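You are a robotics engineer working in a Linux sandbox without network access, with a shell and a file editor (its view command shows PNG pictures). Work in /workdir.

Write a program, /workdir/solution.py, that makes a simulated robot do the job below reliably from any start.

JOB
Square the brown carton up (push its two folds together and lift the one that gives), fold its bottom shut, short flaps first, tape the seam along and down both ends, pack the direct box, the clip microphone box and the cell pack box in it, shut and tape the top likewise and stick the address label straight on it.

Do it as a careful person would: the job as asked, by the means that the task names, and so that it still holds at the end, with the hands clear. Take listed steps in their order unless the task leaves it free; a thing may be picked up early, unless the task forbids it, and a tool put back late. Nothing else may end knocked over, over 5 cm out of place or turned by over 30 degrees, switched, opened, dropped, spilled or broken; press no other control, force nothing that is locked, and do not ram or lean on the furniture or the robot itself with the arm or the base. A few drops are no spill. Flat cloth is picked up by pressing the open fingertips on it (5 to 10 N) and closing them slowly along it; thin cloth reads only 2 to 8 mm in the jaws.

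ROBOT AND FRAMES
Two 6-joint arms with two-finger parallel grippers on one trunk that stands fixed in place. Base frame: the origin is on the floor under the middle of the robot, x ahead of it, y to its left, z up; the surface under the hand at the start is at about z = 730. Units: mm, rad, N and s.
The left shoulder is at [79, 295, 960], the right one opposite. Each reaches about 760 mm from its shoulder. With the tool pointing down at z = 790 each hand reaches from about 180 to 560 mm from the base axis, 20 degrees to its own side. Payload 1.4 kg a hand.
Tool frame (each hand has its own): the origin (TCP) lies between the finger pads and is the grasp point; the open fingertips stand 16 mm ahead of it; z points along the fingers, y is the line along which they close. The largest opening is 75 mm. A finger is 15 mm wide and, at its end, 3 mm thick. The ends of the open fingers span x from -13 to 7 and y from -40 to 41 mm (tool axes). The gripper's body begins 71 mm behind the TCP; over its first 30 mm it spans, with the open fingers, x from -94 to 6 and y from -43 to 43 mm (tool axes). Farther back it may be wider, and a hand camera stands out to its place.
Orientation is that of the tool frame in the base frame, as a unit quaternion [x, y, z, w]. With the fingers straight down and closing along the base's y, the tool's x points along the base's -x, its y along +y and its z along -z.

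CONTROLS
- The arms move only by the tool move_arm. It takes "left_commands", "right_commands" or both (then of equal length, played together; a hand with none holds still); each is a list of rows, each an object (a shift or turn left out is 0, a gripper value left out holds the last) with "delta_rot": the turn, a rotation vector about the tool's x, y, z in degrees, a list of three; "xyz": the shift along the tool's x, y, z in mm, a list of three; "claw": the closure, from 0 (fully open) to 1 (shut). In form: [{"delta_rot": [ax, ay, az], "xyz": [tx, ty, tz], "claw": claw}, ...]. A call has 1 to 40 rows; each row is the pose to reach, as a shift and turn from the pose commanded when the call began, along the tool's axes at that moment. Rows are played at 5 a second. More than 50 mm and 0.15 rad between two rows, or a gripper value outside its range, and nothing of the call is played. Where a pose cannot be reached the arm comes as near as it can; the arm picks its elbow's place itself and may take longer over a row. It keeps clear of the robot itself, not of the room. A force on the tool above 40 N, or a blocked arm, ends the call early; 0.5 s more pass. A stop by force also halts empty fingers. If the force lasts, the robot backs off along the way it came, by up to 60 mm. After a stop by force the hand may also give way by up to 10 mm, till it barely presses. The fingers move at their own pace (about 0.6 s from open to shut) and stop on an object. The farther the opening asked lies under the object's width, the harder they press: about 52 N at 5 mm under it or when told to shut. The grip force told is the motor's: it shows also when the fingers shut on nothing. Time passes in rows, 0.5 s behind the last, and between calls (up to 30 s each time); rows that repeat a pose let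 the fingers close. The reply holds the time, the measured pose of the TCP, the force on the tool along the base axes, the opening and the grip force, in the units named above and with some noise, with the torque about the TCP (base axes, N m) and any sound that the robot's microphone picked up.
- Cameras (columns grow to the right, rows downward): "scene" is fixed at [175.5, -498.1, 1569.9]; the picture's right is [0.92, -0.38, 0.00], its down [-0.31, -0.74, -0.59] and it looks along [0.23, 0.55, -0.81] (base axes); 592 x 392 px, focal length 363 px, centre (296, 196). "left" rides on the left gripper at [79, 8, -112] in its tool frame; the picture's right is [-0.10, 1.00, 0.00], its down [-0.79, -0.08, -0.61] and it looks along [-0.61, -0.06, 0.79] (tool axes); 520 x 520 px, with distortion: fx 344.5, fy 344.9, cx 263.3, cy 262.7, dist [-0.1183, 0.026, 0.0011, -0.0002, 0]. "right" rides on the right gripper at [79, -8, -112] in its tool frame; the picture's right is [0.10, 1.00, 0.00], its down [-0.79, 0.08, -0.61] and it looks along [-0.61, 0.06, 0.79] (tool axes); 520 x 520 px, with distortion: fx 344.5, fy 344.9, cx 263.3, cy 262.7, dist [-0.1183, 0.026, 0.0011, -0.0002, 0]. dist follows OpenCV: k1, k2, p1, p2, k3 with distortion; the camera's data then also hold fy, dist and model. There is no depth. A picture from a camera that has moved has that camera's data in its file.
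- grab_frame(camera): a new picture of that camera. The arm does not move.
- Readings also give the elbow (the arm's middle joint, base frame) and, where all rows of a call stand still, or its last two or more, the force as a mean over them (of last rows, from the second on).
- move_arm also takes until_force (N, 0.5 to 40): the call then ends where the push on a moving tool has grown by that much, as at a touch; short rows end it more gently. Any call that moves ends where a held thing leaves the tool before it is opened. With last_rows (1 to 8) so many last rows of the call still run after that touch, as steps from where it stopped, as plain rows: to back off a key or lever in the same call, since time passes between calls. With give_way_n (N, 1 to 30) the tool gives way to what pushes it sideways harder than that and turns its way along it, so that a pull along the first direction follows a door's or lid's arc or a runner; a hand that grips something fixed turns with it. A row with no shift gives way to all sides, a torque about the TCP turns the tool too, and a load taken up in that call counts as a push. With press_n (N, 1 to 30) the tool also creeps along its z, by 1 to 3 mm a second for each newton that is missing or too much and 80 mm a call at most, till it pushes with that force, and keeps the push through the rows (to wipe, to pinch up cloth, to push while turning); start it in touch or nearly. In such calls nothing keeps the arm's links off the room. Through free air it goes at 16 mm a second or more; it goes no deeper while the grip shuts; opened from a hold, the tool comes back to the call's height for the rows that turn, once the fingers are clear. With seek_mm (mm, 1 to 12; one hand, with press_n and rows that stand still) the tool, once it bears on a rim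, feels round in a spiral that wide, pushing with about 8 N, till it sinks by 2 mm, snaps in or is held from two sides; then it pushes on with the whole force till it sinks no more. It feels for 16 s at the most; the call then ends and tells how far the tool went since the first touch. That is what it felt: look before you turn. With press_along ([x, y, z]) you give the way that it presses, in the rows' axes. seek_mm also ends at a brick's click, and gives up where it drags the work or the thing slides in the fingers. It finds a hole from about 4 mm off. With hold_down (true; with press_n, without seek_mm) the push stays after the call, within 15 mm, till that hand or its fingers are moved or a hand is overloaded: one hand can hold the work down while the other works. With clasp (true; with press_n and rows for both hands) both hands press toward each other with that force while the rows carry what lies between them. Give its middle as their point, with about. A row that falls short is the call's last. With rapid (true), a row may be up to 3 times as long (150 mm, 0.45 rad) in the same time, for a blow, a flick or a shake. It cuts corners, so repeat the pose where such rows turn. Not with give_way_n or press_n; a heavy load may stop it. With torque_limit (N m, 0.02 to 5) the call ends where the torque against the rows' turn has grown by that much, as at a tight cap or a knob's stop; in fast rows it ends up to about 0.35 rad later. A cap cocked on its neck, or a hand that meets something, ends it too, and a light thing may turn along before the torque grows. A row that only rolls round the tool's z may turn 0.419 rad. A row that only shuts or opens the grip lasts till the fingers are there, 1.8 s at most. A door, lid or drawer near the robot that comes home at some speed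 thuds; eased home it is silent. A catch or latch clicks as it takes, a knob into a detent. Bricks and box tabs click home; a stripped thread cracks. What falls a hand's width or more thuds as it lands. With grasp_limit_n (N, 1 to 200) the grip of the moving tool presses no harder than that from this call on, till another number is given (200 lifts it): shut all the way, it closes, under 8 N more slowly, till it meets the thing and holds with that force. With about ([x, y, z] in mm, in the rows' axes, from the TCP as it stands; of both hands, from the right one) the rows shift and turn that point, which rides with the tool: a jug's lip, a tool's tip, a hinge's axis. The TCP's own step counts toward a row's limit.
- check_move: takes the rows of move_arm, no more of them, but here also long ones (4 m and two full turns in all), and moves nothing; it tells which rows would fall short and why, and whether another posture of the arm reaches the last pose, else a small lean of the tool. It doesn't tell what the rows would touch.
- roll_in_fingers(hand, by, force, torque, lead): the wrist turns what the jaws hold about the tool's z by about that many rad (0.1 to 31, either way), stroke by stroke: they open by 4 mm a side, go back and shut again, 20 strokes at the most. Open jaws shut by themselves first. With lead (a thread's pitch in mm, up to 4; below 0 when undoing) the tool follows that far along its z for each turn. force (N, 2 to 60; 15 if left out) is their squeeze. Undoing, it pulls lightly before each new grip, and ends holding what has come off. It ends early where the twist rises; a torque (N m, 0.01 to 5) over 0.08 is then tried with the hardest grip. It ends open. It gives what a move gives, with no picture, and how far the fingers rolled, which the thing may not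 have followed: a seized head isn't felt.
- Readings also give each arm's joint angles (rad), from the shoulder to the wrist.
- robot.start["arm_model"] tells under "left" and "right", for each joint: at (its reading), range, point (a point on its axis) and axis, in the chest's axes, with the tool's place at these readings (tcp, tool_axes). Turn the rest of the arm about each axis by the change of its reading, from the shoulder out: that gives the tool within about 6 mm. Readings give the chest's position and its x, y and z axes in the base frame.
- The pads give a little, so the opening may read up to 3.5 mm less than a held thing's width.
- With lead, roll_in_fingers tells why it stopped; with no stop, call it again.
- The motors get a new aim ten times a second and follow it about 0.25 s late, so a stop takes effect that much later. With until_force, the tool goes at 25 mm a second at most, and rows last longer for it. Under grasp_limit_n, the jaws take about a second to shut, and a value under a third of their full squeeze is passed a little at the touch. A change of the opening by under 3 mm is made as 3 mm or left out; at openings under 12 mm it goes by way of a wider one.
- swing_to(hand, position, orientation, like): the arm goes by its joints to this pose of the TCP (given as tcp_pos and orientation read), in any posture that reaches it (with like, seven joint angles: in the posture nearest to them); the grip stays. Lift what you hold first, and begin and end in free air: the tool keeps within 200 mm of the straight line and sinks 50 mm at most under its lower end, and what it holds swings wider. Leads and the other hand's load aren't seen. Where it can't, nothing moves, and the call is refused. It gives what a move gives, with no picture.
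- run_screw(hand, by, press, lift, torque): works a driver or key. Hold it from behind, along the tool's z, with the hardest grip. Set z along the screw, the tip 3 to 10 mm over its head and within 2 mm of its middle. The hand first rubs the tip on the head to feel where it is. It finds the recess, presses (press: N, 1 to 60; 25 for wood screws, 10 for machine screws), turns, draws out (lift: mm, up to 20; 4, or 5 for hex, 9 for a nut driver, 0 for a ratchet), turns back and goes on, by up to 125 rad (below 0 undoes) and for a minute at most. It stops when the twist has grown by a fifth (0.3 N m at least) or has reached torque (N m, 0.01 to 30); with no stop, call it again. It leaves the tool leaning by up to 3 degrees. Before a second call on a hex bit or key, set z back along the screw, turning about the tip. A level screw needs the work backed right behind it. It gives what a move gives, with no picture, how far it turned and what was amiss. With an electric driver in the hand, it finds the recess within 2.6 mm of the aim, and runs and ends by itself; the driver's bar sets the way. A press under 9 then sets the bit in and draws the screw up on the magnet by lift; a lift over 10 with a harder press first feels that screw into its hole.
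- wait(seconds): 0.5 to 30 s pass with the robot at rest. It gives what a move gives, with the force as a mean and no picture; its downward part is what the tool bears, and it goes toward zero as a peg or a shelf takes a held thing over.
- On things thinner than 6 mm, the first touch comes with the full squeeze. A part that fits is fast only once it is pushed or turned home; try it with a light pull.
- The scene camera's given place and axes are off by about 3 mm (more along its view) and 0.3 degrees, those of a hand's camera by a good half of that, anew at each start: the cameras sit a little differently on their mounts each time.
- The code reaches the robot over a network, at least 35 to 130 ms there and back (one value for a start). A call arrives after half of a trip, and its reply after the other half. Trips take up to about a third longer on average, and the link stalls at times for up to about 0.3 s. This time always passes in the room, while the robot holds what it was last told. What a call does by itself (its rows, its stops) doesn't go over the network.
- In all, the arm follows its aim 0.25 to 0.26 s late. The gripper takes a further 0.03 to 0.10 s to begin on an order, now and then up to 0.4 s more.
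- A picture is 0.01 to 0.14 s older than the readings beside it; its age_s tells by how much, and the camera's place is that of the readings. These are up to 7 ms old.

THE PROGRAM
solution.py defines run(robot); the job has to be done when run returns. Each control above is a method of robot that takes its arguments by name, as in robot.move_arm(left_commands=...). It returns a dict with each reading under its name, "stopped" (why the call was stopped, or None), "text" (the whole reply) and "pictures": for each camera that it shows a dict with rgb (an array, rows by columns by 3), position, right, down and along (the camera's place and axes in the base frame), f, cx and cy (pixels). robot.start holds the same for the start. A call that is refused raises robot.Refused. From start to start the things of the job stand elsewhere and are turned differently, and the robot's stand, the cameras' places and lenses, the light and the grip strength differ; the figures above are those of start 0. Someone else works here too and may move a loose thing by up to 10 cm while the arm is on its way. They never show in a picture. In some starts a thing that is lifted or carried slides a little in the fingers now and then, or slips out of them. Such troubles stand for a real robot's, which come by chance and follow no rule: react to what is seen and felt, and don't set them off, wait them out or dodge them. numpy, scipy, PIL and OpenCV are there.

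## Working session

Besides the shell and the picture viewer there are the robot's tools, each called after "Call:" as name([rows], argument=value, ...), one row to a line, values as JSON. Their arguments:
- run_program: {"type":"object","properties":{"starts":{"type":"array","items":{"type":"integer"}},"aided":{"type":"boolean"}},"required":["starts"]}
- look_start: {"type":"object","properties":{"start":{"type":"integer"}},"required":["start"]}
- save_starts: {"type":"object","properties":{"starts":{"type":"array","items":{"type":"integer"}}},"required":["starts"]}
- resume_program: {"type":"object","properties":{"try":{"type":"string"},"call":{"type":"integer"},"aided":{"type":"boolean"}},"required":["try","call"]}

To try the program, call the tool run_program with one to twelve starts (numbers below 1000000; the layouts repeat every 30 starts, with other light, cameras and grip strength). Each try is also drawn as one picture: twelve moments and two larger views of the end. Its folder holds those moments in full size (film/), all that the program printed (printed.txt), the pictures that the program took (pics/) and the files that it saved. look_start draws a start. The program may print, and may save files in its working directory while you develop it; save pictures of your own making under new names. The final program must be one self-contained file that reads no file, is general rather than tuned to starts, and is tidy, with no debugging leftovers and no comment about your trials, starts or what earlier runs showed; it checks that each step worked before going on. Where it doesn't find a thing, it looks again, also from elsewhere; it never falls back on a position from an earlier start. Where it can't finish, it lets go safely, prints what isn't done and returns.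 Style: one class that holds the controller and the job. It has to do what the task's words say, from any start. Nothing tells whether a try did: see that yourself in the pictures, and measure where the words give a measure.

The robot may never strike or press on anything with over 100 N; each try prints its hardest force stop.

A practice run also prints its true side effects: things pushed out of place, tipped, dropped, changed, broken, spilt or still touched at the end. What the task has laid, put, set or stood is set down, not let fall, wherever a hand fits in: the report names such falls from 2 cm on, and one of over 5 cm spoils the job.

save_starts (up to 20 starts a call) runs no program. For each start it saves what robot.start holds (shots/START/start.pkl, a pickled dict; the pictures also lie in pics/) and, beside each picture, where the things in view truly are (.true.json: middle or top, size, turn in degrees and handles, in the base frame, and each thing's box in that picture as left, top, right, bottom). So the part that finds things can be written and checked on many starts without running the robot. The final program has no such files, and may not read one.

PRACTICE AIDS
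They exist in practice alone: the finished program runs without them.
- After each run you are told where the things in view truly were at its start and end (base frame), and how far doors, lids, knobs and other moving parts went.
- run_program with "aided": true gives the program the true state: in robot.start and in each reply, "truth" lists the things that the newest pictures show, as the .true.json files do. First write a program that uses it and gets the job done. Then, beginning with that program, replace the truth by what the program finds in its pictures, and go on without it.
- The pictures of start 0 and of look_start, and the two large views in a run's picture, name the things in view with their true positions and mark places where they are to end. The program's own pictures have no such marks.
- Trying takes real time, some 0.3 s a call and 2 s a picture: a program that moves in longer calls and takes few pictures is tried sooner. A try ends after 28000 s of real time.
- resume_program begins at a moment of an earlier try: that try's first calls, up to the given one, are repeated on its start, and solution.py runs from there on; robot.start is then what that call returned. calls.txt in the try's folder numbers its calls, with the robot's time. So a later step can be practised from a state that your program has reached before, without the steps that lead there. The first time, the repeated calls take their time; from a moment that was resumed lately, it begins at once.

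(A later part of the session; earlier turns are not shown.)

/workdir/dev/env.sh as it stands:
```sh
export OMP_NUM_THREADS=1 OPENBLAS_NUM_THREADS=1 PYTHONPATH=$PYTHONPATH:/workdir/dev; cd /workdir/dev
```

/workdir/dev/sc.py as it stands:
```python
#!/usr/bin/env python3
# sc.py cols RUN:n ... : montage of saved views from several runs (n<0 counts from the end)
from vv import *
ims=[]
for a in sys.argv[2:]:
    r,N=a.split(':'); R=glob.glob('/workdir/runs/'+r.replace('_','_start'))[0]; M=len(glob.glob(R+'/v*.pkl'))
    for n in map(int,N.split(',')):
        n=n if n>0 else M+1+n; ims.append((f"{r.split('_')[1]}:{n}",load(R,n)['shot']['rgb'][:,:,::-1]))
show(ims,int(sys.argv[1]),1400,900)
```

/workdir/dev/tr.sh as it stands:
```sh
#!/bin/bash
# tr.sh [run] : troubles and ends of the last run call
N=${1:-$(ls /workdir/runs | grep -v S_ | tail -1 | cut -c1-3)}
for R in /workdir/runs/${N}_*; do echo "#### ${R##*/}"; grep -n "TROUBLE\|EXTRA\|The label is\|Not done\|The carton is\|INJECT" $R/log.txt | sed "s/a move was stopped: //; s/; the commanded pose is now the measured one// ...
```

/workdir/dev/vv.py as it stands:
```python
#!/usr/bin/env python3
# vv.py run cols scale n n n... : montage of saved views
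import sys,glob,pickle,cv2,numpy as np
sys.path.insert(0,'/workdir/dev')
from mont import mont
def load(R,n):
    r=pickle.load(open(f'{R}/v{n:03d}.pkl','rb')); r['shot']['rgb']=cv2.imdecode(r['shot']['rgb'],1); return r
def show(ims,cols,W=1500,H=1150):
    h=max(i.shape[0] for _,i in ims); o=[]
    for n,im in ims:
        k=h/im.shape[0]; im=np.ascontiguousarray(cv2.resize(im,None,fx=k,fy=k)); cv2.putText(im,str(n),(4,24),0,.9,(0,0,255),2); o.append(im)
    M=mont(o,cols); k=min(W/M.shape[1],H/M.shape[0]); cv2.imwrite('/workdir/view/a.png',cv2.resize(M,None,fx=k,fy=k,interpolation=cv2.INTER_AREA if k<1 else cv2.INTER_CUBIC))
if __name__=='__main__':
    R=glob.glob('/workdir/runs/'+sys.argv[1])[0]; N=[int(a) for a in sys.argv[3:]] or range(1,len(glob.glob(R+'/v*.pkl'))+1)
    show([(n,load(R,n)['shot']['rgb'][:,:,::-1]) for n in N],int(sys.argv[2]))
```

Call:
run_program(starts=[57,58,59,68,69,70,72,73], aided=true)

```text
start 57: the program ran to its end; ended at 1493 s after 892 calls; force stops 0; side effects: post mic was dropped, not set down; clip microphone box was let fall 19 cm into its place; picture: runs/093_start57/film.png
truly, at the start (base frame, mm): brown carton middle [447.0, -117.0, 732.0], turned -104.0 degrees; direct box middle [542.0, 82.0, 748.0], turned -2.0 degrees; brown carton inside top [404.0, -106.0, 803.0], turned -104.0 degrees; clip microphone box middle [369.0, 103.0, 746.0], turned -163.0 degrees; cell pack box middle [496.0, 206.0, 745.0], turned -123.0 degrees; address label middle [673.0, 110.0, 805.0], turned -94.0 degrees; brown carton left bottom flap middle [374.0, -68.0, 738.0], turned to 0.0 degrees (shut 90.0, open 0.0); brown carton front bottom flap middle [363.0, -96.0, 732.0], turned to 0.0 degrees (shut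 90.0, open 0.0); brown carton back bottom flap middle [330.0, -232.0, 741.0], turned to 0.0 degrees (shut 90.0, open 0.0); brown carton left wall middle [454.0, -87.0, 738.0], turned to 2.0 degrees (shut 90.0, open 0.0); brown carton back wall middle [414.0, -252.0, 741.0], turned to 178.0 degrees (shut 90.0, open 0.0); brown carton left top flap middle [535.0, -107.0, 738.0], turned to 0.0 degrees (shut 90.0, open 0.0); brown carton front top flap middle [531.0, -137.0, 732.0], turned to 0.0 degrees (shut 90.0, open 0.0); brown carton back top flap middle [498.0, -273.0, 741.0], turned to 0.0 degrees (shut 90.0, open 0.0)
truly, at the end (base frame, mm): address label middle [398.0, -125.0, 835.0], turned 176.0 degrees
truly, parts that move: brown carton left bottom flap turns from 90 (shut) to 0 (open) degrees: 0 at the start, 0 to 149.3 on the way, 89.7 at the end; brown carton front bottom flap turns from 90 (shut) to 0 (open) degrees: 0 at the start, 0 to 90.3 on the way, 90 at the end; brown carton back bottom flap turns from 90 (shut) to 0 (open) degrees: 0 at the start, -1.5 to 90.4 on the way, 90 at the end; brown carton left wall turns from 90 (shut) to 0 (open) degrees: 2 at the start, 2 to 135 on the way, 87.2 at the end; brown carton back wall turns from 90 (shut) to 0 (open) degrees: 178 at the start, 45 to 178 on the way, 92.8 at the end; brown carton left top flap turns from 90 (shut) to 0 (open) degrees: 0 at the start, -72.7 to 147.7 on the way, 90 at the end; brown carton front top flap turns from 90 (shut) to 0 (open) degrees: 0 at the start, -1.4 to 90.3 on the way, 90.2 at the end; brown carton back top flap turns from 90 (shut) to 0 (open) degrees: 0 at the start, 0 to 90.3 on the way, 90.3 at the end

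start 58: the program ran to its end; ended at 1360 s after 708 calls; force stops 0; side effects: post cells was dropped, not set down; cell pack box was let fall 16 cm into its place; picture: runs/093_start58/film.png
truly, at the start (base frame, mm): brown carton middle [438.0, -36.0, 732.0], turned -90.0 degrees; direct box middle [417.0, 293.0, 748.0], turned 174.0 degrees; brown carton inside top [393.0, -36.0, 803.0], turned -90.0 degrees; clip microphone box middle [318.0, 138.0, 746.0], turned 94.0 degrees; cell pack box middle [456.0, 139.0, 745.0], turned 41.0 degrees; address label middle [621.0, 154.0, 805.0], turned -90.0 degrees; brown carton front bottom flap middle [352.0, -36.0, 732.0], turned to 0.0 degrees (shut 90.0, open 0.0); brown carton back bottom flap middle [352.0, -176.0, 741.0], turned to 0.0 degrees (shut 90.0, open 0.0); brown carton left bottom flap middle [356.0, -6.0, 738.0], turned to 0.0 degrees (shut 90.0, open 0.0); brown carton left wall middle [438.0, -6.0, 738.0], turned to 2.0 degrees (shut 90.0, open 0.0); brown carton back wall middle [438.0, -176.0, 741.0], turned to 178.0 degrees (shut 90.0, open 0.0); brown carton left top flap middle [520.0, -6.0, 738.0], turned to 0.0 degrees (shut 90.0, open 0.0); brown carton front top flap middle [524.0, -36.0, 732.0], turned to 0.0 degrees (shut 90.0, open 0.0); brown carton back top flap middle [524.0, -176.0, 741.0], turned to 0.0 degrees (shut 90.0, open 0.0)
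truly, at the end (base frame, mm): brown carton middle [490.0, -149.0, 782.0], turned -94.0 degrees; address label middle [382.0, -146.0, 835.0], turned 177.0 degrees
truly, parts that move: brown carton front bottom flap turns from 90 (shut) to 0 (open) degrees: 0 at the start, 0 to 90.4 on the way, 90 at the end; brown carton back bottom flap turns from 90 (shut) to 0 (open) degrees: 0 at the start, -1.5 to 90.4 on the way, 90 at the end; brown carton left bottom flap turns from 90 (shut) to 0 (open) degrees: 0 at the start, 0 to 149.5 on the way, 89.7 at the end; brown carton left wall turns from 90 (shut) to 0 (open) degrees: 2 at the start, 2 to 135 on the way, 89 at the end; brown carton back wall turns from 90 (shut) to 0 (open) degrees: 178 at the start, 45 to 178 on the way, 91 at the end; brown carton left top flap turns from 90 (shut) to 0 (open) degrees: 0 at the start, -74.4 to 135.2 on the way, 90 at the end; brown carton front top flap turns from 90 (shut) to 0 (open) degrees: 0 at the start, -1.5 to 90.3 on the way, 90.3 at the end; brown carton back top flap turns from 90 (shut) to 0 (open) degrees: 0 at the start, 0 to 90.3 on the way, 90.3 at the end

start 59: the program ran to its end; ended at 1590 s after 827 calls; force stops 1, the hardest at 41 N; side effects: post mic was dropped, not set down; clip microphone box was let fall 21 cm into its place; picture: runs/093_start59/film.png
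truly, at the start (base frame, mm): direct box middle [431.0, 33.0, 748.0], turned 121.0 degrees; brown carton inside top [486.0, -177.0, 803.0], turned -114.0 degrees; clip microphone box middle [359.0, 146.0, 746.0], turned 18.0 degrees; cell pack box middle [484.0, 197.0, 745.0], turned -159.0 degrees; address label middle [715.0, 49.0, 805.0], turned -62.0 degrees; brown carton back bottom flap middle [390.0, -288.0, 741.0], turned to 0.0 degrees (shut 90.0, open 0.0); brown carton front bottom flap middle [448.0, -160.0, 732.0], turned to 0.0 degrees (shut 90.0, open 0.0); brown carton left bottom flap middle [464.0, -134.0, 738.0], turned to 0.0 degrees (shut 90.0, open 0.0); brown carton back wall middle [469.0, -323.0, 741.0], turned to 178.0 degrees (shut 90.0, open 0.0); brown carton left wall middle [539.0, -168.0, 738.0], turned to 2.0 degrees (shut 90.0, open 0.0); brown carton back top flap middle [548.0, -359.0, 741.0], turned to 0.0 degrees (shut 90.0, open 0.0); brown carton front top flap middle [605.0, -231.0, 732.0], turned to 0.0 degrees (shut 90.0, open 0.0); brown carton left top flap middle [614.0, -202.0, 738.0], turned to 0.0 degrees (shut 90.0, open 0.0); blue tape gun middle [551.0, -516.0, 759.0], turned -10.0 degrees
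truly, at the end (base frame, mm): brown carton middle [500.0, -132.0, 782.0], turned -90.0 degrees; direct box middle [384.0, -140.0, 755.0], turned 91.0 degrees; clip microphone box middle [435.0, -176.0, 759.0], turned 80.0 degrees; address label middle [715.0, 49.0, 805.0], turned -62.0 degrees
truly, parts that move: brown carton back bottom flap turns from 90 (shut) to 0 (open) degrees: 0 at the start, -1.4 to 90.4 on the way, 90 at the end; brown carton front bottom flap turns from 90 (shut) to 0 (open) degrees: 0 at the start, 0 to 90.3 on the way, 90 at the end; brown carton left bottom flap turns from 90 (shut) to 0 (open) degrees: 0 at the start, 0 to 149 on the way, 89.7 at the end; brown carton back wall turns from 90 (shut) to 0 (open) degrees: 178 at the start, 45 to 178 on the way, 89.9 at the end; brown carton left wall turns from 90 (shut) to 0 (open) degrees: 2 at the start, 2 to 135 on the way, 90.1 at the end; brown carton back top flap turns from 90 (shut) to 0 (open) degrees: 0 at the start, -0.1 to 20.5 on the way, 8.9 at the end; brown carton front top flap turns from 90 (shut) to 0 (open) degrees: 0 at the start, -1.4 to 24.9 on the way, 10.2 at the end; brown carton left top flap turns from 90 (shut) to 0 (open) degrees: 0 at the start, -72.7 to 149.3 on the way, 90.6 at the end

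start 68: the program ran to its end; ended at 1206 s after 659 calls; force stops 0; side effects: post mic was dropped, not set down; clip microphone box was let fall 22 cm into its place; picture: runs/093_start68/film.png
truly, at the start (base frame, mm): brown carton middle [488.0, -136.0, 732.0], turned -90.0 degrees; direct box middle [565.0, 63.0, 748.0], turned -118.0 degrees; brown carton inside top [443.0, -136.0, 803.0], turned -90.0 degrees; clip microphone box middle [341.0, 125.0, 746.0], turned -95.0 degrees; cell pack box middle [547.0, 190.0, 745.0], turned 5.0 degrees; address label middle [671.0, 54.0, 805.0], turned -90.0 degrees; brown carton front bottom flap middle [402.0, -136.0, 732.0], turned to 0.0 degrees (shut 90.0, open 0.0); brown carton left bottom flap middle [406.0, -106.0, 738.0], turned to 0.0 degrees (shut 90.0, open 0.0); brown carton back bottom flap middle [402.0, -276.0, 741.0], turned to 0.0 degrees (shut 90.0, open 0.0); brown carton left wall middle [488.0, -106.0, 738.0], turned to 2.0 degrees (shut 90.0, open 0.0); brown carton back wall middle [488.0, -276.0, 741.0], turned to 178.0 degrees (shut 90.0, open 0.0); brown carton left top flap middle [570.0, -106.0, 738.0], turned to 0.0 degrees (shut 90.0, open 0.0); brown carton front top flap middle [574.0, -136.0, 732.0], turned to 0.0 degrees (shut 90.0, open 0.0); brown carton back top flap middle [574.0, -276.0, 741.0], turned to 0.0 degrees (shut 90.0, open 0.0); blue tape gun middle [512.0, -522.0, 759.0], turned 10.0 degrees
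truly, at the end (base frame, mm): brown carton middle [495.0, -138.0, 782.0], turned -96.0 degrees; address label middle [386.0, -136.0, 835.0], turned 174.0 degrees
truly, parts that move: brown carton front bottom flap turns from 90 (shut) to 0 (open) degrees: 0 at the start, 0 to 90.3 on the way, 90 at the end; brown carton left bottom flap turns from 90 (shut) to 0 (open) degrees: 0 at the start, 0 to 149.2 on the way, 89.7 at the end; brown carton back bottom flap turns from 90 (shut) to 0 (open) degrees: 0 at the start, -1.4 to 90.4 on the way, 90.1 at the end; brown carton left wall turns from 90 (shut) to 0 (open) degrees: 2 at the start, 2 to 135 on the way, 87.3 at the end; brown carton back wall turns from 90 (shut) to 0 (open) degrees: 178 at the start, 45 to 178 on the way, 92.7 at the end; brown carton left top flap turns from 90 (shut) to 0 (open) degrees: 0 at the start, -73.2 to 147.6 on the way, 90 at the end; brown carton front top flap turns from 90 (shut) to 0 (open) degrees: 0 at the start, -1.5 to 90.4 on the way, 90.3 at the end; brown carton back top flap turns from 90 (shut) to 0 (open) degrees: 0 at the start, -0.1 to 90.3 on the way, 90.3 at the end

start 69: the program ran to its end; ended at 1854 s after 1052 calls; force stops 0; side effects: post mic was dropped, not set down; clip microphone box was let fall 19 cm into its place; picture: runs/093_start69/film.png
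truly, at the start (base frame, mm): brown carton middle [477.0, -76.0, 732.0], turned -93.0 degrees; direct box middle [541.0, 152.0, 748.0], turned 86.0 degrees; brown carton inside top [433.0, -74.0, 803.0], turned -93.0 degrees; clip microphone box middle [397.0, 203.0, 746.0], turned -22.0 degrees; cell pack box middle [650.0, -13.0, 745.0], turned 153.0 degrees; address label middle [699.0, 186.0, 805.0], turned -102.0 degrees; brown carton front bottom flap middle [391.0, -72.0, 732.0], turned to 0.0 degrees (shut 90.0, open 0.0); brown carton left bottom flap middle [396.0, -42.0, 738.0], turned to 0.0 degrees (shut 90.0, open 0.0); brown carton back bottom flap middle [384.0, -212.0, 741.0], turned to 0.0 degrees (shut 90.0, open 0.0); brown carton left wall middle [479.0, -46.0, 738.0], turned to 2.0 degrees (shut 90.0, open 0.0); brown carton back wall middle [470.0, -216.0, 741.0], turned to 178.0 degrees (shut 90.0, open 0.0); brown carton left top flap middle [561.0, -51.0, 738.0], turned to 0.0 degrees (shut 90.0, open 0.0); brown carton front top flap middle [563.0, -81.0, 732.0], turned to 0.0 degrees (shut 90.0, open 0.0); brown carton back top flap middle [556.0, -221.0, 741.0], turned to 0.0 degrees (shut 90.0, open 0.0); blue tape gun middle [486.0, -404.0, 759.0], turned 9.0 degrees
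truly, at the end (base frame, mm): brown carton middle [498.0, -100.0, 782.0], turned -91.0 degrees; direct box middle [385.0, -101.0, 755.0], turned -87.0 degrees; clip microphone box middle [456.0, -143.0, 759.0], turned -118.0 degrees; address label middle [699.0, 186.0, 805.0], turned -102.0 degrees
truly, parts that move: brown carton front bottom flap turns from 90 (shut) to 0 (open) degrees: 0 at the start, 0 to 90.3 on the way, 90 at the end; brown carton left bottom flap turns from 90 (shut) to 0 (open) degrees: 0 at the start, 0 to 148.9 on the way, 89.7 at the end; brown carton back bottom flap turns from 90 (shut) to 0 (open) degrees: 0 at the start, -1.4 to 90.3 on the way, 90 at the end; brown carton left wall turns from 90 (shut) to 0 (open) degrees: 2 at the start, 2 to 135 on the way, 90.1 at the end; brown carton back wall turns from 90 (shut) to 0 (open) degrees: 178 at the start, 45 to 178 on the way, 89.9 at the end; brown carton left top flap turns from 90 (shut) to 0 (open) degrees: 0 at the start, -72.3 to 147.7 on the way, 89.5 at the end; brown carton front top flap turns from 90 (shut) to 0 (open) degrees: 0 at the start, -1.4 to 90.3 on the way, 52.9 at the end; brown carton back top flap turns from 90 (shut) to 0 (open) degrees: 0 at the start, 0 to 52.3 on the way, 21.9 at the end

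start 70: the program ran to its end; ended at 1610 s after 844 calls; force stops 0; side effects: post cells was dropped, not set down; cell pack box was let fall 17 cm into its place; picture: runs/093_start70/film.png
truly, at the start (base frame, mm): brown carton middle [427.0, -242.0, 732.0], turned -19.0 degrees; direct box middle [379.0, -25.0, 748.0], turned 11.0 degrees; clip microphone box middle [342.0, 203.0, 746.0], turned -67.0 degrees; cell pack box middle [592.0, -77.0, 745.0], turned -14.0 degrees; address label middle [647.0, 62.0, 805.0], turned -100.0 degrees; brown carton left wall middle [399.0, -232.0, 738.0], turned to 2.0 degrees (shut 90.0, open 0.0); brown carton left bottom flap middle [372.0, -310.0, 738.0], turned to 0.0 degrees (shut 90.0, open 0.0); brown carton left top flap middle [426.0, -154.0, 738.0], turned to 0.0 degrees (shut 90.0, open 0.0); brown carton front bottom flap middle [399.0, -324.0, 732.0], turned to 0.0 degrees (shut 90.0, open 0.0); brown carton front top flap middle [455.0, -160.0, 732.0], turned to 0.0 degrees (shut 90.0, open 0.0); brown carton back wall middle [560.0, -287.0, 741.0], turned to 178.0 degrees (shut 90.0, open 0.0); brown carton back bottom flap middle [532.0, -369.0, 741.0], turned to 0.0 degrees (shut 90.0, open 0.0); brown carton back top flap middle [588.0, -206.0, 741.0], turned to 0.0 degrees (shut 90.0, open 0.0)
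truly, at the end (base frame, mm): brown carton middle [478.0, -133.0, 782.0], turned -88.0 degrees; direct box middle [369.0, -142.0, 755.0], turned -91.0 degrees; brown carton inside top [406.0, -135.0, 738.0], turned -88.0 degrees; clip microphone box middle [429.0, -176.0, 753.0], turned -87.0 degrees; cell pack box middle [441.0, -100.0, 763.0], turned -172.0 degrees; address label middle [647.0, 62.0, 805.0], turned -100.0 degrees
truly, parts that move: brown carton left wall turns from 90 (shut) to 0 (open) degrees: 2 at the start, 2 to 135 on the way, 88 at the end; brown carton left bottom flap turns from 90 (shut) to 0 (open) degrees: 0 at the start, 0 to 149.8 on the way, 89.7 at the end; brown carton left top flap turns from 90 (shut) to 0 (open) degrees: 0 at the start, -71.8 to 123.1 on the way, 74 at the end; brown carton front bottom flap turns from 90 (shut) to 0 (open) degrees: 0 at the start, 0 to 90.3 on the way, 90 at the end; brown carton front top flap turns from 90 (shut) to 0 (open) degrees: 0 at the start, -1.4 to 4.2 on the way, 1.4 at the end; brown carton back wall turns from 90 (shut) to 0 (open) degrees: 178 at the start, 45 to 178 on the way, 92 at the end; brown carton back bottom flap turns from 90 (shut) to 0 (open) degrees: 0 at the start, -1.4 to 90.4 on the way, 90 at the end; brown carton back top flap turns from 90 (shut) to 0 (open) degrees: 0 at the start, 0 to 18.9 on the way, 7.8 at the end

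start 72: the program ran to its end; ended at 1260 s after 682 calls; force stops 0; side effects: post cells was dropped, not set down; cell pack box was let fall 16 cm into its place; picture: runs/093_start72/film.png
truly, at the start (base frame, mm): brown carton middle [331.0, -172.0, 732.0], turned -83.0 degrees; direct box middle [403.0, 186.0, 748.0], turned 135.0 degrees; brown carton inside top [286.0, -177.0, 803.0], turned -83.0 degrees; clip microphone box middle [284.0, 18.0, 746.0], turned 63.0 degrees; cell pack box middle [593.0, -21.0, 745.0], turned 50.0 degrees; address label middle [514.0, 127.0, 805.0], turned -106.0 degrees; brown carton left bottom flap middle [245.0, -152.0, 738.0], turned to 0.0 degrees (shut 90.0, open 0.0); brown carton left wall middle [327.0, -142.0, 738.0], turned to 2.0 degrees (shut 90.0, open 0.0); brown carton front bottom flap middle [245.0, -182.0, 732.0], turned to 0.0 degrees (shut 90.0, open 0.0); brown carton left top flap middle [409.0, -132.0, 738.0], turned to 0.0 degrees (shut 90.0, open 0.0); brown carton front top flap middle [416.0, -161.0, 732.0], turned to 0.0 degrees (shut 90.0, open 0.0); brown carton back bottom flap middle [262.0, -321.0, 741.0], turned to 0.0 degrees (shut 90.0, open 0.0); brown carton back wall middle [348.0, -311.0, 741.0], turned to 178.0 degrees (shut 90.0, open 0.0); brown carton back top flap middle [434.0, -300.0, 741.0], turned to 0.0 degrees (shut 90.0, open 0.0)
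truly, at the end (base frame, mm): brown carton middle [480.0, -120.0, 782.0], turned -91.0 degrees; address label middle [370.0, -124.0, 835.0], turned -179.0 degrees
truly, parts that move: brown carton left bottom flap turns from 90 (shut) to 0 (open) degrees: 0 at the start, 0 to 149.6 on the way, 89.7 at the end; brown carton left wall turns from 90 (shut) to 0 (open) degrees: 2 at the start, 2 to 135 on the way, 89 at the end; brown carton front bottom flap turns from 90 (shut) to 0 (open) degrees: 0 at the start, 0 to 90.4 on the way, 90 at the end; brown carton left top flap turns from 90 (shut) to 0 (open) degrees: 0 at the start, -73.8 to 134.9 on the way, 90 at the end; brown carton front top flap turns from 90 (shut) to 0 (open) degrees: 0 at the start, -1.5 to 90.3 on the way, 90.2 at the end; brown carton back bottom flap turns from 90 (shut) to 0 (open) degrees: 0 at the start, -1.4 to 90.3 on the way, 90 at the end; brown carton back wall turns from 90 (shut) to 0 (open) degrees: 178 at the start, 45 to 178 on the way, 91 at the end; brown carton back top flap turns from 90 (shut) to 0 (open) degrees: 0 at the start, 0 to 90.3 on the way, 90.3 at the end

start 73: the program ran to its end; ended at 1509 s after 714 calls; force stops 0; side effects: post di was dropped, not set down; direct box was let fall 18 cm into its place; picture: runs/093_start73/film.png
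truly, at the start (base frame, mm): brown carton middle [499.0, -224.0, 732.0], turned -96.0 degrees; direct box middle [438.0, -60.0, 748.0], turned -179.0 degrees; brown carton inside top [455.0, -220.0, 803.0], turned -96.0 degrees; clip microphone box middle [414.0, 84.0, 746.0], turned 46.0 degrees; cell pack box middle [601.0, 45.0, 745.0], turned -2.0 degrees; address label middle [721.0, -46.0, 805.0], turned -90.0 degrees; brown carton left bottom flap middle [420.0, -186.0, 738.0], turned to 0.0 degrees (shut 90.0, open 0.0); brown carton front bottom flap middle [413.0, -215.0, 732.0], turned to 0.0 degrees (shut 90.0, open 0.0); brown carton back bottom flap middle [399.0, -354.0, 741.0], turned to 0.0 degrees (shut 90.0, open 0.0); brown carton left wall middle [502.0, -194.0, 738.0], turned to 2.0 degrees (shut 90.0, open 0.0); brown carton back wall middle [485.0, -363.0, 741.0], turned to 178.0 degrees (shut 90.0, open 0.0); brown carton left top flap middle [584.0, -203.0, 738.0], turned to 0.0 degrees (shut 90.0, open 0.0); brown carton front top flap middle [585.0, -233.0, 732.0], turned to 0.0 degrees (shut 90.0, open 0.0); brown carton back top flap middle [570.0, -373.0, 741.0], turned to 0.0 degrees (shut 90.0, open 0.0)
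truly, at the end (base frame, mm): brown carton middle [510.0, 28.0, 782.0], turned -92.0 degrees; direct box middle [448.0, 2.0, 755.0], turned 99.0 degrees; clip microphone box middle [453.0, -7.0, 789.0], turned -96.0 degrees; cell pack box middle [461.0, 87.0, 752.0], turned -92.0 degrees; address label middle [721.0, -46.0, 805.0], turned -90.0 degrees
truly, parts that move: brown carton left bottom flap turns from 90 (shut) to 0 (open) degrees: 0 at the start, 0 to 149.6 on the way, 89.7 at the end; brown carton front bottom flap turns from 90 (shut) to 0 (open) degrees: 0 at the start, 0 to 90.4 on the way, 90 at the end; brown carton back bottom flap turns from 90 (shut) to 0 (open) degrees: 0 at the start, -1.4 to 90.4 on the way, 90 at the end; brown carton left wall turns from 90 (shut) to 0 (open) degrees: 2 at the start, 2 to 135 on the way, 87.4 at the end; brown carton back wall turns from 90 (shut) to 0 (open) degrees: 178 at the start, 45 to 178 on the way, 92.6 at the end; brown carton left top flap turns from 90 (shut) to 0 (open) degrees: 0 at the start, -72.8 to 148.4 on the way, 90 at the end; brown carton front top flap turns from 90 (shut) to 0 (open) degrees: 0 at the start, -1.5 to 0.9 on the way, -0.5 at the end; brown carton back top flap turns from 90 (shut) to 0 (open) degrees: 0 at the start, 0 to 1.3 on the way, 0.4 at the end
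solution.py:2638: UserWarning: Optimal rotation is not uniquely or poorly defined for the given sets of vectors.
  R = Rotation.align_vectors(Q - Q.mean(0), M - M.mean(0))[0].as_matrix(); return Q.mean(0) - R @ M.mean(0), R, s
```

```bash
cd /workdir; W=170 dev/tr.sh 093 | awk '/^####/{n=0} {if(n++<8) print}'
```

```text
#### 093_start57
43:[422] TROUBLE stopped in row 26 (right hand): the held thing left the tool [shut_bottom, shut, tape, travel, follow, follow, play]
73:[582] TROUBLE the tape does not take on the carton [shut_bottom, shut, tape, lay_tape]
95:[662] TROUBLE stopped in row 7 (right hand): the held thing left the tool [shut_bottom, shut, tape, travel, follow, follow, play]
108:[709] TROUBLE the gun has slid in the hand [shut_bottom, shut, tape, check_gun]
158:[1012] INJECT clip microphone box 0.87 (462 33 950)
159:[1013] TROUBLE injected drop [pack, pack_box, approach, gather, travel, follow]
206:The label is 0 degrees off the line of the seam.
#### 093_start58
82:[705] INJECT cell pack box 0.71 (435 158 938)
83:[706] TROUBLE injected drop [pack, pack_box, approach, gather, travel, follow]
104:[811] TROUBLE a long flap catches on a short one [shut, fold_long_flaps]
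127:[968] TROUBLE the tape does not take on the carton [shut, tape, lay_tape]
163:The label is 1 degrees off the line of the seam.
172:The carton is packed, shut, taped and labelled.
#### 093_start59
87:[738] INJECT clip microphone box 0.61 (484 30 965)
88:[740] TROUBLE injected drop [pack, pack_box, approach, gather, travel, follow]
116:[902] TROUBLE stopped in row 7 (right hand): the force on the tool passed its limit at 41 N  [shut, fold_long_flaps, move_both, move, play]
130:[975] TROUBLE a long flap catches on a short one [shut, fold_long_flaps]
142:[1046] TROUBLE a long flap catches on a short one [shut, fold_long_flaps]
154:[1117] TROUBLE a long flap catches on a short one [shut, fold_long_flaps]
166:[1189] TROUBLE a long flap catches on a short one [shut, fold_long_flaps]
#### 093_start68
86:[744] INJECT clip microphone box 0.62 (482 29 972)
87:[746] TROUBLE injected drop [pack, pack_box, approach, gather, travel, follow]
117:[939] TROUBLE the gun has slid in the hand [shut, tape, check_gun]
145:The label is 0 degrees off the line of the seam.
152:The carton is packed, shut, taped and labelled.
#### 093_start69
7:[133] TROUBLE stopped in row 6 (right hand): the held thing left the tool [prepare, ready_gun, carry_gun, set_down, travel, follow, follow, play]
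83:[734] INJECT clip microphone box 0.84 (468 44 948)
84:[735] TROUBLE injected drop [pack, pack_box, approach, gather, travel, follow]
118:[958] TROUBLE the tape does not take on the carton [shut, tape, lay_tape]
136:[1052] TROUBLE the tape does not take on the carton [shut, tape, lay_tape]
154:[1145] TROUBLE the tape does not take on the carton [shut, tape, lay_tape]
172:[1238] TROUBLE the tape does not take on the carton [shut, tape, lay_tape]
#### 093_start70
93:[778] INJECT cell pack box 0.53 (454 183 934)
94:[779] TROUBLE injected drop [pack, pack_box, approach, gather, travel, follow]
117:[890] TROUBLE the carton does not come to its place [shut, bring]
126:[924] TROUBLE a long flap catches on a short one [shut, fold_long_flaps]
138:[995] TROUBLE a long flap catches on a short one [shut, fold_long_flaps]
153:[1086] TROUBLE a long flap catches on a short one [shut, fold_long_flaps]
165:[1157] TROUBLE a long flap catches on a short one [shut, fold_long_flaps]
#### 093_start72
94:[768] INJECT cell pack box 0.88 (416 72 940)
95:[769] TROUBLE injected drop [pack, pack_box, approach, gather, travel, follow]
113:[859] TROUBLE a long flap catches on a short one [shut, fold_long_flaps]
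125:[930] TROUBLE a long flap catches on a short one [shut, fold_long_flaps]
158:The label is 0 degrees off the line of the seam.
165:The carton is packed, shut, taped and labelled.
#### 093_start73
14:[171] TROUBLE the left hand cannot reach [596.  38. 813.] [prepare, park_boxes, <genexpr>, park, transfer, take, approach, gather, travel, posture]
87:[746] INJECT direct box 0.87 (445 23 944)
88:[748] TROUBLE injected drop [pack, pack_box, approach, gather, travel, follow]
115:[938] TROUBLE a short flap does not go in [shut, fold_short_flaps]
123:[995] TROUBLE a short flap does not go in [shut, fold_short_flaps]
131:[1051] TROUBLE a short flap does not go in [shut, fold_short_flaps]
139:[1108] TROUBLE a short flap does not go in [shut, fold_short_flaps]
```

```bash
cd /workdir/runs; sed -n '43,76p' 093_start57/log.txt | cut -c1-150; echo; sed -n '83,131p' 093_start58/log.txt | cut -c1-150 | grep -v "see carton s[0-9]* ok"
```

```text
[422] TROUBLE a move was stopped: stopped in row 26 (right hand): the held thing left the tool; the commanded pose is now the measured one ['shut_bott
Trying to shut and tape the bottom: a move was stopped: stopped in row 26 (right hand): the held thing left the tool; the commanded pose is now the me
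[422] recover
[430]  see carton s74 ok m0.91 d1.3 (437 -129 851) y1 s88
[430] views_around
[453]  see gun l75,r76,s77 ok m0.48 d3.3 (566 -574 759)
[453]  see carton s78 ok m0.90 d1.3 (437 -129 851) y1 s87
[453]  see carton s79 ok m0.90 d1.3 (437 -129 851) y1 s87
[453] slide (431 -128 730)
[465]  see carton s80,l81,r82 ok m0.79 d0.9 (437 -129 851) y1 s87 e(1 1 0)(0 0 0) a87 b90/90/53/53 t1/0/0/1
[474]  see carton s83,l84,r85 ok m0.82 d1.0 (433 -130 851) y-3 s86 e(1 0 0)(0 0 0) a87 b90/90/53/53 t1/0/-0/?
[474]  see carton s86,l87,r88 ok m0.81 d0.9 (433 -130 851) y-3 s86 e(1 0 0)(0 0 0) a87 b90/90/53/53 t1/0/-0/?
[474] tape
[480] views_around
[486] drag gun
[502] views_around
[507]  see gun r94,s95 ok m0.50 d1.2 (531 -508 759)
[507] take right gun
[520]  grip gun v99 m0.50 d17.0 by(0 0 0) 0deg (530 -507 791) e(7 82 1)
[520] set_down right (450 -530 759)
[526]  grip gun v101 m0.25 d7.0 by(0 0 0) 0deg (454 -533 790) e(33 -75 2)
[532]  see gun s102,r103 ok m0.46 d1.9 (426 -525 759) e(10 -75 0) -36 tilt0
[536] take right gun
[539]  see gun s104,r105 NO m0.46 d1.9 (426 -525 759) e(10 -75 0) -36 tilt0
[539] views_around
[556]  grip gun v111 m0.26 d9.0 by(0 0 0) 0deg (427 -524 789) e(57 -58 13)
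[562]  grip gun v113 m0.32 d22.0 by(0 0 0) 0deg (424 -330 1031) e(2 76 9)
[570]  see carton s114,l115 ok m0.92 d1.3 (434 -130 851) y-3 s85 e(2 1 0)(0 0 0) a87 b90/90/53/53 t1/?/-0/1
[573] lay_tape
[574]  grip gun v117 m0.43 d21.6 by(0 0 0) 0deg (424 -292 1001) e(4 75 17)
[582] TROUBLE the tape does not take on the carton ['shut_bottom', 'shut', 'f', 'tape', 'f', 'lay_tape']
Trying to shut and tape the bottom: the tape does not take on the carton.
[582] recover
[594] set_down right (423 -524 759)

[706] TROUBLE injected drop ['pack', 'f', 'pack_box', 'approach', 'gather', 'travel', 'follow']
Trying to pack the boxes: injected drop.
[706] recover
[720]  in_carton cell pack box True (436 157 744) e(-3 69 -22) 12 tilt150
[720] == 6 shut and tape the top cpu36
[720] fold_short_flaps
[730]  see carton s123,l124,r125 ok m0.59 d0.5 (413 44 783) y-1 s88 e(-1 2 1)(0 0 0) a87 b90/90/90/90 t-37/-36/-1/1
[758]  lag 5.3
[762]  see carton s126,l127,r128 ok m0.68 d0.5 (413 46 783) y-1 s87 e(-1 3 1)(0 0 0) a87 b90/90/90/90 t80/87/-1/0
[762] slide (413 -146 730)
[770]  see carton s129,l130,r131 ok m0.79 d0.7 (414 45 783) y-0 s88 e(0 2 1)(0 0 1) a87 b?/?/?/? t80/87/-1/0
[781]  see carton s132,l133,r134 ok m0.72 d0.8 (417 -144 783) y-6 s89 e(-1 2 1)(0 0 0) a87 b?/?/?/? t80/87/-1/0
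[781] slide (413 -146 730)
[785]  see carton s135,l136,r137 ok m0.79 d0.7 (417 -144 783) y-5 s88 e(-1 2 1)(0 0 1) a87 b?/?/?/? t80/87/-1/0
[794]  see carton s138,l139,r140 ok m0.74 d0.7 (418 -143 783) y-5 s89 e(0 2 1)(0 0 0) a87 b?/?/?/? t80/87/-1/0
[794] fold_long_flaps
[802]  see carton s141,l142,r143 ok m0.75 d1.1 (418 -142 783) y-6 s89 e(0 3 1)(0 0 0) a87 b?/?/?/? t80/87/-1/0
[808]  lag 16.2
[811] TROUBLE a long flap catches on a short one ['shut', 'f', 'fold_long_flaps']
Trying to shut and tape the top: a long flap catches on a short one.
[811] recover
[825] views_around
[843]  see carton l146,r147,s148 ok m0.64 d0.5 (418 -145 785) y-4 s89
[843] fold_short_flaps
[856]  see carton s150,l151,r152 ok m0.71 d0.5 (416 -145 783) y-4 s89 e(-1 1 1)(0 0 0) a89 b?/?/?/? t80/87/3/12
[883]  lag 2.6
[887]  see carton s153,l154,r155 ok m0.69 d0.7 (416 -146 783) y-4 s88 e(0 0 1)(0 0 0) a89 b?/?/?/? t82/87/3/12
[887] fold_long_flaps
[891]  see carton s156,l157,r158 ok m0.73 d1.1 (415 -144 783) y-6 s89 e(-1 2 1)(0 0 -1) a89 b?/?/?/? t82/87/3/12
[897]  lag 12.7
[900]  lag 3.5
[920] tape
[925] views_around
[932] take right gun
[943]  grip gun v164 m0.95 d4.2 by(0 0 0) 0deg (361 -508 790) e(-2 -2 0)
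[949]  grip gun v165 m0.57 d4.7 by(0 0 0) 0deg (395 -344 963) e(-5 -2 6)
[955]  see carton s166,l167 ok m0.81 d1.0 (413 -144 783) y-2 s87 e(-1 0 1)(0 0 1) a89 b?/?/?/? t87/88/48/53
[959] lay_tape
[960]  grip gun v168 m0.64 d4.6 by(0 0 0) 0deg (407 -308 933) e(-6 -2 7)
[968] TROUBLE the tape does not take on the carton ['shut', 'f', 'tape', 'f', 'lay_tape']
Trying to shut and tape the top: the tape does not take on the carton.
[968] recover
[980] set_down right (361 -507 759)
[984] STOP stopped in row 18 (right hand): the held thing left the tool; the commanded pose is now the measured one ['f', 'set_down', 'travel', 'follo
```

```bash
cd /workdir/runs; sed -n '84,122p' 093_start69/log.txt | cut -c1-150 | grep -v "see carton s[0-9]* ok"; echo; sed -n '94,128p' 093_start70/log.txt | cut -c1-150 | grep -v "see carton s[0-9]* ok"; echo; sed -n '88,117p' 093_start59/log.txt | cut -c1-150 | grep -v "see carton s[0-9]* ok"
```

```text
[735] TROUBLE injected drop ['pack', 'f', 'pack_box', 'approach', 'gather', 'travel', 'follow']
Trying to pack the boxes: injected drop.
[735] recover
[749]  in_carton clip microphone box True (468 44 746) e(16 35 -13) 37 tilt90
[749] pack_box cell pack box
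[749] take left cell pack box
[762]  grip cell p v123 m0.94 d3.6 by(0 0 0) 0deg (530 322 774) e(4 -1 0)
[768]  see carton s124,l125 ok m0.77 d1.0 (429 48 783) y2 s89 e(5 -2 1)(0 0 0) a87 b90/90/90/90 t-36/-36/-1/1
[768]  grip cell p v126 m0.94 d4.2 by(-2 0 4) 1deg (441 108 932) e(4 -1 -1)
[809]  in_carton cell pack box True (444 108 752) e(4 -2 0) 1 tilt0
[809] == 6 shut and tape the top cpu36
[809] fold_short_flaps
[818]  see carton s128,l129,r130 ok m0.67 d0.5 (426 48 783) y0 s87 e(2 -2 1)(0 0 -1) a87 b90/90/90/? t-36/-36/-1/1
[846]  lag 7.7
[850]  see carton s131,l132,r133 ok m0.65 d0.7 (425 48 783) y1 s86 e(2 -2 1)(0 0 0) a87 b90/90/90/90 t90/80/-1/0
[850] slide (422 -119 730)
[857]  see carton s134,l135,r136 ok m0.82 d0.8 (425 47 783) y1 s86 e(1 -2 1)(0 0 0) a87 b?/90/90/90 t90/80/-1/0
[869]  see carton s137,l138,r139 ok m0.89 d0.9 (427 -116 783) y-5 s86 e(1 -2 1)(0 0 -1) a87 b?/90/90/? t90/80/-1/0
[869] fold_long_flaps
[876]  see carton s140,l141,r142 ok m0.77 d1.0 (427 -115 783) y-5 s87 e(1 0 1)(0 0 -1) a87 b?/90/90/? t90/80/-1/0
[883]  lag 12.5
[885]  lag 14.0
[905] tape
[911] views_around
[919] take right gun
[930]  grip gun v148 m0.94 d4.3 by(0 0 0) 0deg (543 -513 788) e(2 0 2)
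[936]  grip gun v149 m0.66 d4.6 by(0 0 0) 0deg (412 -317 964) e(-1 -2 1)
[943]  see carton s150,l151 ok m0.59 d1.8 (459 -123 783) y10 s88 e(1 0 1)(0 0 0) a90 b?/?/?/? t90/87/52/29
[945]  see carton s152,l153 ok m0.56 d1.5 (457 -128 783) y10 s87 e(0 -5 1)(0 0 0) a90 b?/?/?/? t90/87/52/29
[949] lay_tape
[950]  grip gun v154 m0.98 d4.0 by(0 0 0) 0deg (484 -293 932) e(-1 -4 1)
[958] TROUBLE the tape does not take on the carton ['shut', 'f', 'tape', 'f', 'lay_tape']
Trying to shut and tape the top: the tape does not take on the carton.
[958] recover
[969] set_down right (542 -513 759)
[976]  grip gun v156 m0.94 d4.3 by(0 0 0) 0deg (543 -513 791) e(2 -1 1)

[779] TROUBLE injected drop ['pack', 'f', 'pack_box', 'approach', 'gather', 'travel', 'follow']
Trying to pack the boxes: injected drop.
[779] recover
[792]  in_carton cell pack box True (455 184 744) e(3 101 -18) -62 tilt90
[792] == 6 shut and tape the top cpu42
[792] fold_short_flaps
[802]  see carton s143,l144,r145 ok m0.70 d0.5 (415 50 783) y-1 s88 e(1 3 1)(0 0 0) a87 b90/90/90/? t-35/-36/-1/1
[830]  lag 14.5
[834]  see carton s146,l147,r148 ok m0.60 d0.7 (414 51 783) y-1 s87 e(0 4 1)(0 0 0) a87 b?/90/90/90 t74/89/-1/0
[834] slide (413 -137 730)
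[841]  see carton s149,l150,r151 ok m0.80 d0.8 (415 50 783) y-0 s87 e(1 3 1)(0 0 1) a87 b?/?/90/90 t74/89/-1/0
[852]  see carton s152,l153,r154 ok m0.85 d0.8 (415 -135 783) y-7 s86 e(0 3 1)(0 0 -1) a87 b?/90/90/90 t74/89/-1/0
[852] slide (413 -137 730)
[856]  see carton s155,l156,r157 ok m0.75 d0.9 (415 -135 783) y-5 s87 e(0 3 1)(0 0 0) a87 b?/90/90/90 t74/89/-1/0
[865]  see carton s158,l159,r160 ok m0.88 d0.7 (417 -135 783) y-6 s86 e(0 3 1)(0 0 -1) a87 b?/90/90/90 t74/89/-1/0
[865] slide (413 -137 730)
[868]  see carton s161,l162,r163 ok m0.74 d0.7 (417 -135 783) y-5 s88 e(0 4 1)(0 0 0) a87 b?/90/90/90 t74/89/-1/0
[878]  see carton s164,l165,r166 ok m0.86 d0.7 (417 -135 783) y-6 s86 e(0 3 1)(0 0 -1) a87 b?/90/90/90 t74/89/-1/0
[878] slide (413 -137 730)
[881]  see carton s167,l168,r169 ok m0.84 d0.8 (416 -135 783) y-6 s86 e(-1 4 1)(0 0 -1) a87 b?/90/90/90 t74/89/-1/0
[890] TROUBLE the carton does not come to its place ['shut', 'bring']
Trying to shut and tape the top: the carton does not come to its place.
[890] recover
[903] fold_long_flaps
[916]  see carton s174,l175,r176 ok m0.86 d0.8 (417 -135 783) y-5 s87 e(1 4 1)(0 0 0) a87 b?/90/90/90 t74/89/-1/0
[922]  lag 27.2
[924] TROUBLE a long flap catches on a short one ['shut', 'f', 'fold_long_flaps']
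Trying to shut and tape the top: a long flap catches on a short one.
[924] recover

[740] TROUBLE injected drop ['pack', 'f', 'pack_box', 'approach', 'gather', 'travel', 'follow']
Trying to pack the boxes: injected drop.
[740] recover
[754]  in_carton clip microphone box True (483 30 746) e(54 26 -13) 11 tilt90
[754] pack_box cell pack box
[754] take left cell pack box
[766]  grip cell p v138 m0.94 d3.6 by(0 0 0) 0deg (500 350 776) e(0 -2 0)
[770]  see carton s139,l140 ok m0.82 d0.9 (426 44 783) y-2 s87 e(-1 -3 1)(0 0 0) a87 b90/90/90/90 t-36/-36/-1/1
[770]  grip cell p v141 m0.94 d3.8 by(0 0 0) 0deg (440 105 937) e(-1 1 -1)
[812]  in_carton cell pack box True (444 103 752) e(-4 -2 0) 1 tilt0
[812] == 6 shut and tape the top cpu39
[812] fold_short_flaps
[821]  see carton s143,l144,r145 ok m0.67 d0.5 (424 46 783) y-1 s88 e(-2 0 1)(0 0 0) a87 b90/90/90/? t-36/-36/-1/1
[850]  lag 7.8
[853]  see carton s146,l147,r148 ok m0.61 d0.8 (423 44 783) y-2 s86 e(-3 -2 1)(0 0 -1) a87 b90/90/90/90 t90/80/-1/0
[853] slide (422 -137 730)
[860]  see carton s149,l150,r151 ok m0.73 d1.1 (420 45 783) y-1 s87 e(-6 -1 1)(0 0 0) a87 b?/90/90/90 t90/80/-1/0
[872]  see carton s152,l153,r154 ok m0.75 d1.0 (430 -136 783) y-4 s88 e(-3 -1 1)(0 0 1) a87 b?/90/90/? t90/79/-1/0
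[872] slide (422 -137 730)
[875]  see carton s155,l156,r157 ok m0.76 d1.0 (429 -135 783) y-5 s88 e(-4 0 1)(0 0 1) a87 b?/90/90/? t90/79/-1/0
[884]  see carton s158,l159,r160 ok m0.77 d1.0 (427 -135 783) y-5 s89 e(-4 0 1)(0 0 0) a87 b?/90/90/? t90/79/-1/0
[884] fold_long_flaps
[893]  see carton s161,l162,r163 ok m0.71 d1.2 (428 -137 783) y-6 s89 e(-3 -1 1)(0 0 0) a87 b?/90/90/? t90/79/-1/0
[899]  lag 12.9
[901] STOP stopped in row 7 (right hand): the force on the tool passed its limit at 41 N (the readings are from after the stop); the commanded pose is
[902] TROUBLE a move was stopped: stopped in row 7 (right hand): the force on the tool passed its limit at 41 N (the readings are from after the stop)
Trying to shut and tape the top: a move was stopped: stopped in row 7 (right hand): the force on the tool passed its limit at 41 N (the readings are f
```

```bash
. /workdir/dev/env.sh; python3 sc.py 3 093_57:76,77,94,99,113,117; sed -n '76,125p' ../runs/093_start57/log.txt | grep -v "see carton" | cut -c1-130
```

```text
[594] set_down right (423 -524 759)
[599]  grip gun v120 m0.27 d9.3 by(0 0 0) 0deg (426 -527 793) e(58 -58 14)
[606]  see gun s121,r122 NO m0.27 d9.3 (423 -524 759) e(59 -59 0) -62 tilt0
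[609] tape
[609] views_around
[616]  see gun r128,s129 NO m0.27 d9.3 (423 -524 759) e(59 -59 0) -62 tilt0
[616] views_around
[621]  see gun r130,s131 ok m0.66 d1.6 (368 -464 759) e(4 1 0) 1 tilt0
[621] take right gun
[634]  grip gun v134 m0.84 d3.7 by(0 0 0) 0deg (369 -461 790) e(5 1 1)
[634] set_down right (390 -470 759)
[638]  grip gun v135 m0.80 d3.6 by(0 0 0) 0deg (390 -470 791) e(1 -1 0)
[648] take right gun
[658]  grip gun v140 m0.93 d4.3 by(0 0 0) 0deg (390 -475 791) e(0 -4 2)
[660] STOP stopped in row 7 (right hand): the held thing left the tool; the commanded pose is now the measured one ['f', 'tape', '
[662] TROUBLE a move was stopped: stopped in row 7 (right hand): the held thing left the tool; the commanded pose is now the measu
Trying to shut and tape the bottom: a move was stopped: stopped in row 7 (right hand): the held thing left the tool; the commanded
[662] recover
[669] views_around
[691]  see gun l143,r144,s145 ok m0.70 d1.0 (452 -446 759)
[691] tape
[691] take right gun
[704]  grip gun v152 m0.94 d4.2 by(0 0 0) 0deg (451 -447 789) e(0 -2 1)
[709]  grip gun v154 m0.92 d2.3 by(-2 -1 42) 19deg (466 -336 1030) e(1 -2 2)
[709] TROUBLE the gun has slid in the hand ['shut_bottom', 'shut', 'f', 'tape', 'check_gun']
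Trying to shut and tape the bottom: the gun has slid in the hand.
[709] recover
[712] set_down right (451 -449 759)
[717]  grip gun v156 m0.51 d4.2 by(0 0 0) 0deg (448 -452 790) e(-1 -1 1)
[726] tape
[726] take right gun
[738]  grip gun v166 m0.95 d4.2 by(0 0 0) 0deg (452 -449 789) e(0 -2 1)
[744]  grip gun v167 m0.59 d4.7 by(0 0 0) 0deg (425 -334 1032) e(2 0 2)
[754] lay_tape
[755]  grip gun v170 m0.70 d4.5 by(0 0 0) 0deg (425 -299 999) e(2 -2 2)
[768]  grip gun v171 m0.95 d4.4 by(0 0 0) 0deg (431 -235 1074) e(3 -2 2)
[807]  grip gun v172 m0.94 d4.3 by(0 0 0) 0deg (446 94 974) e(0 4 -1)
```

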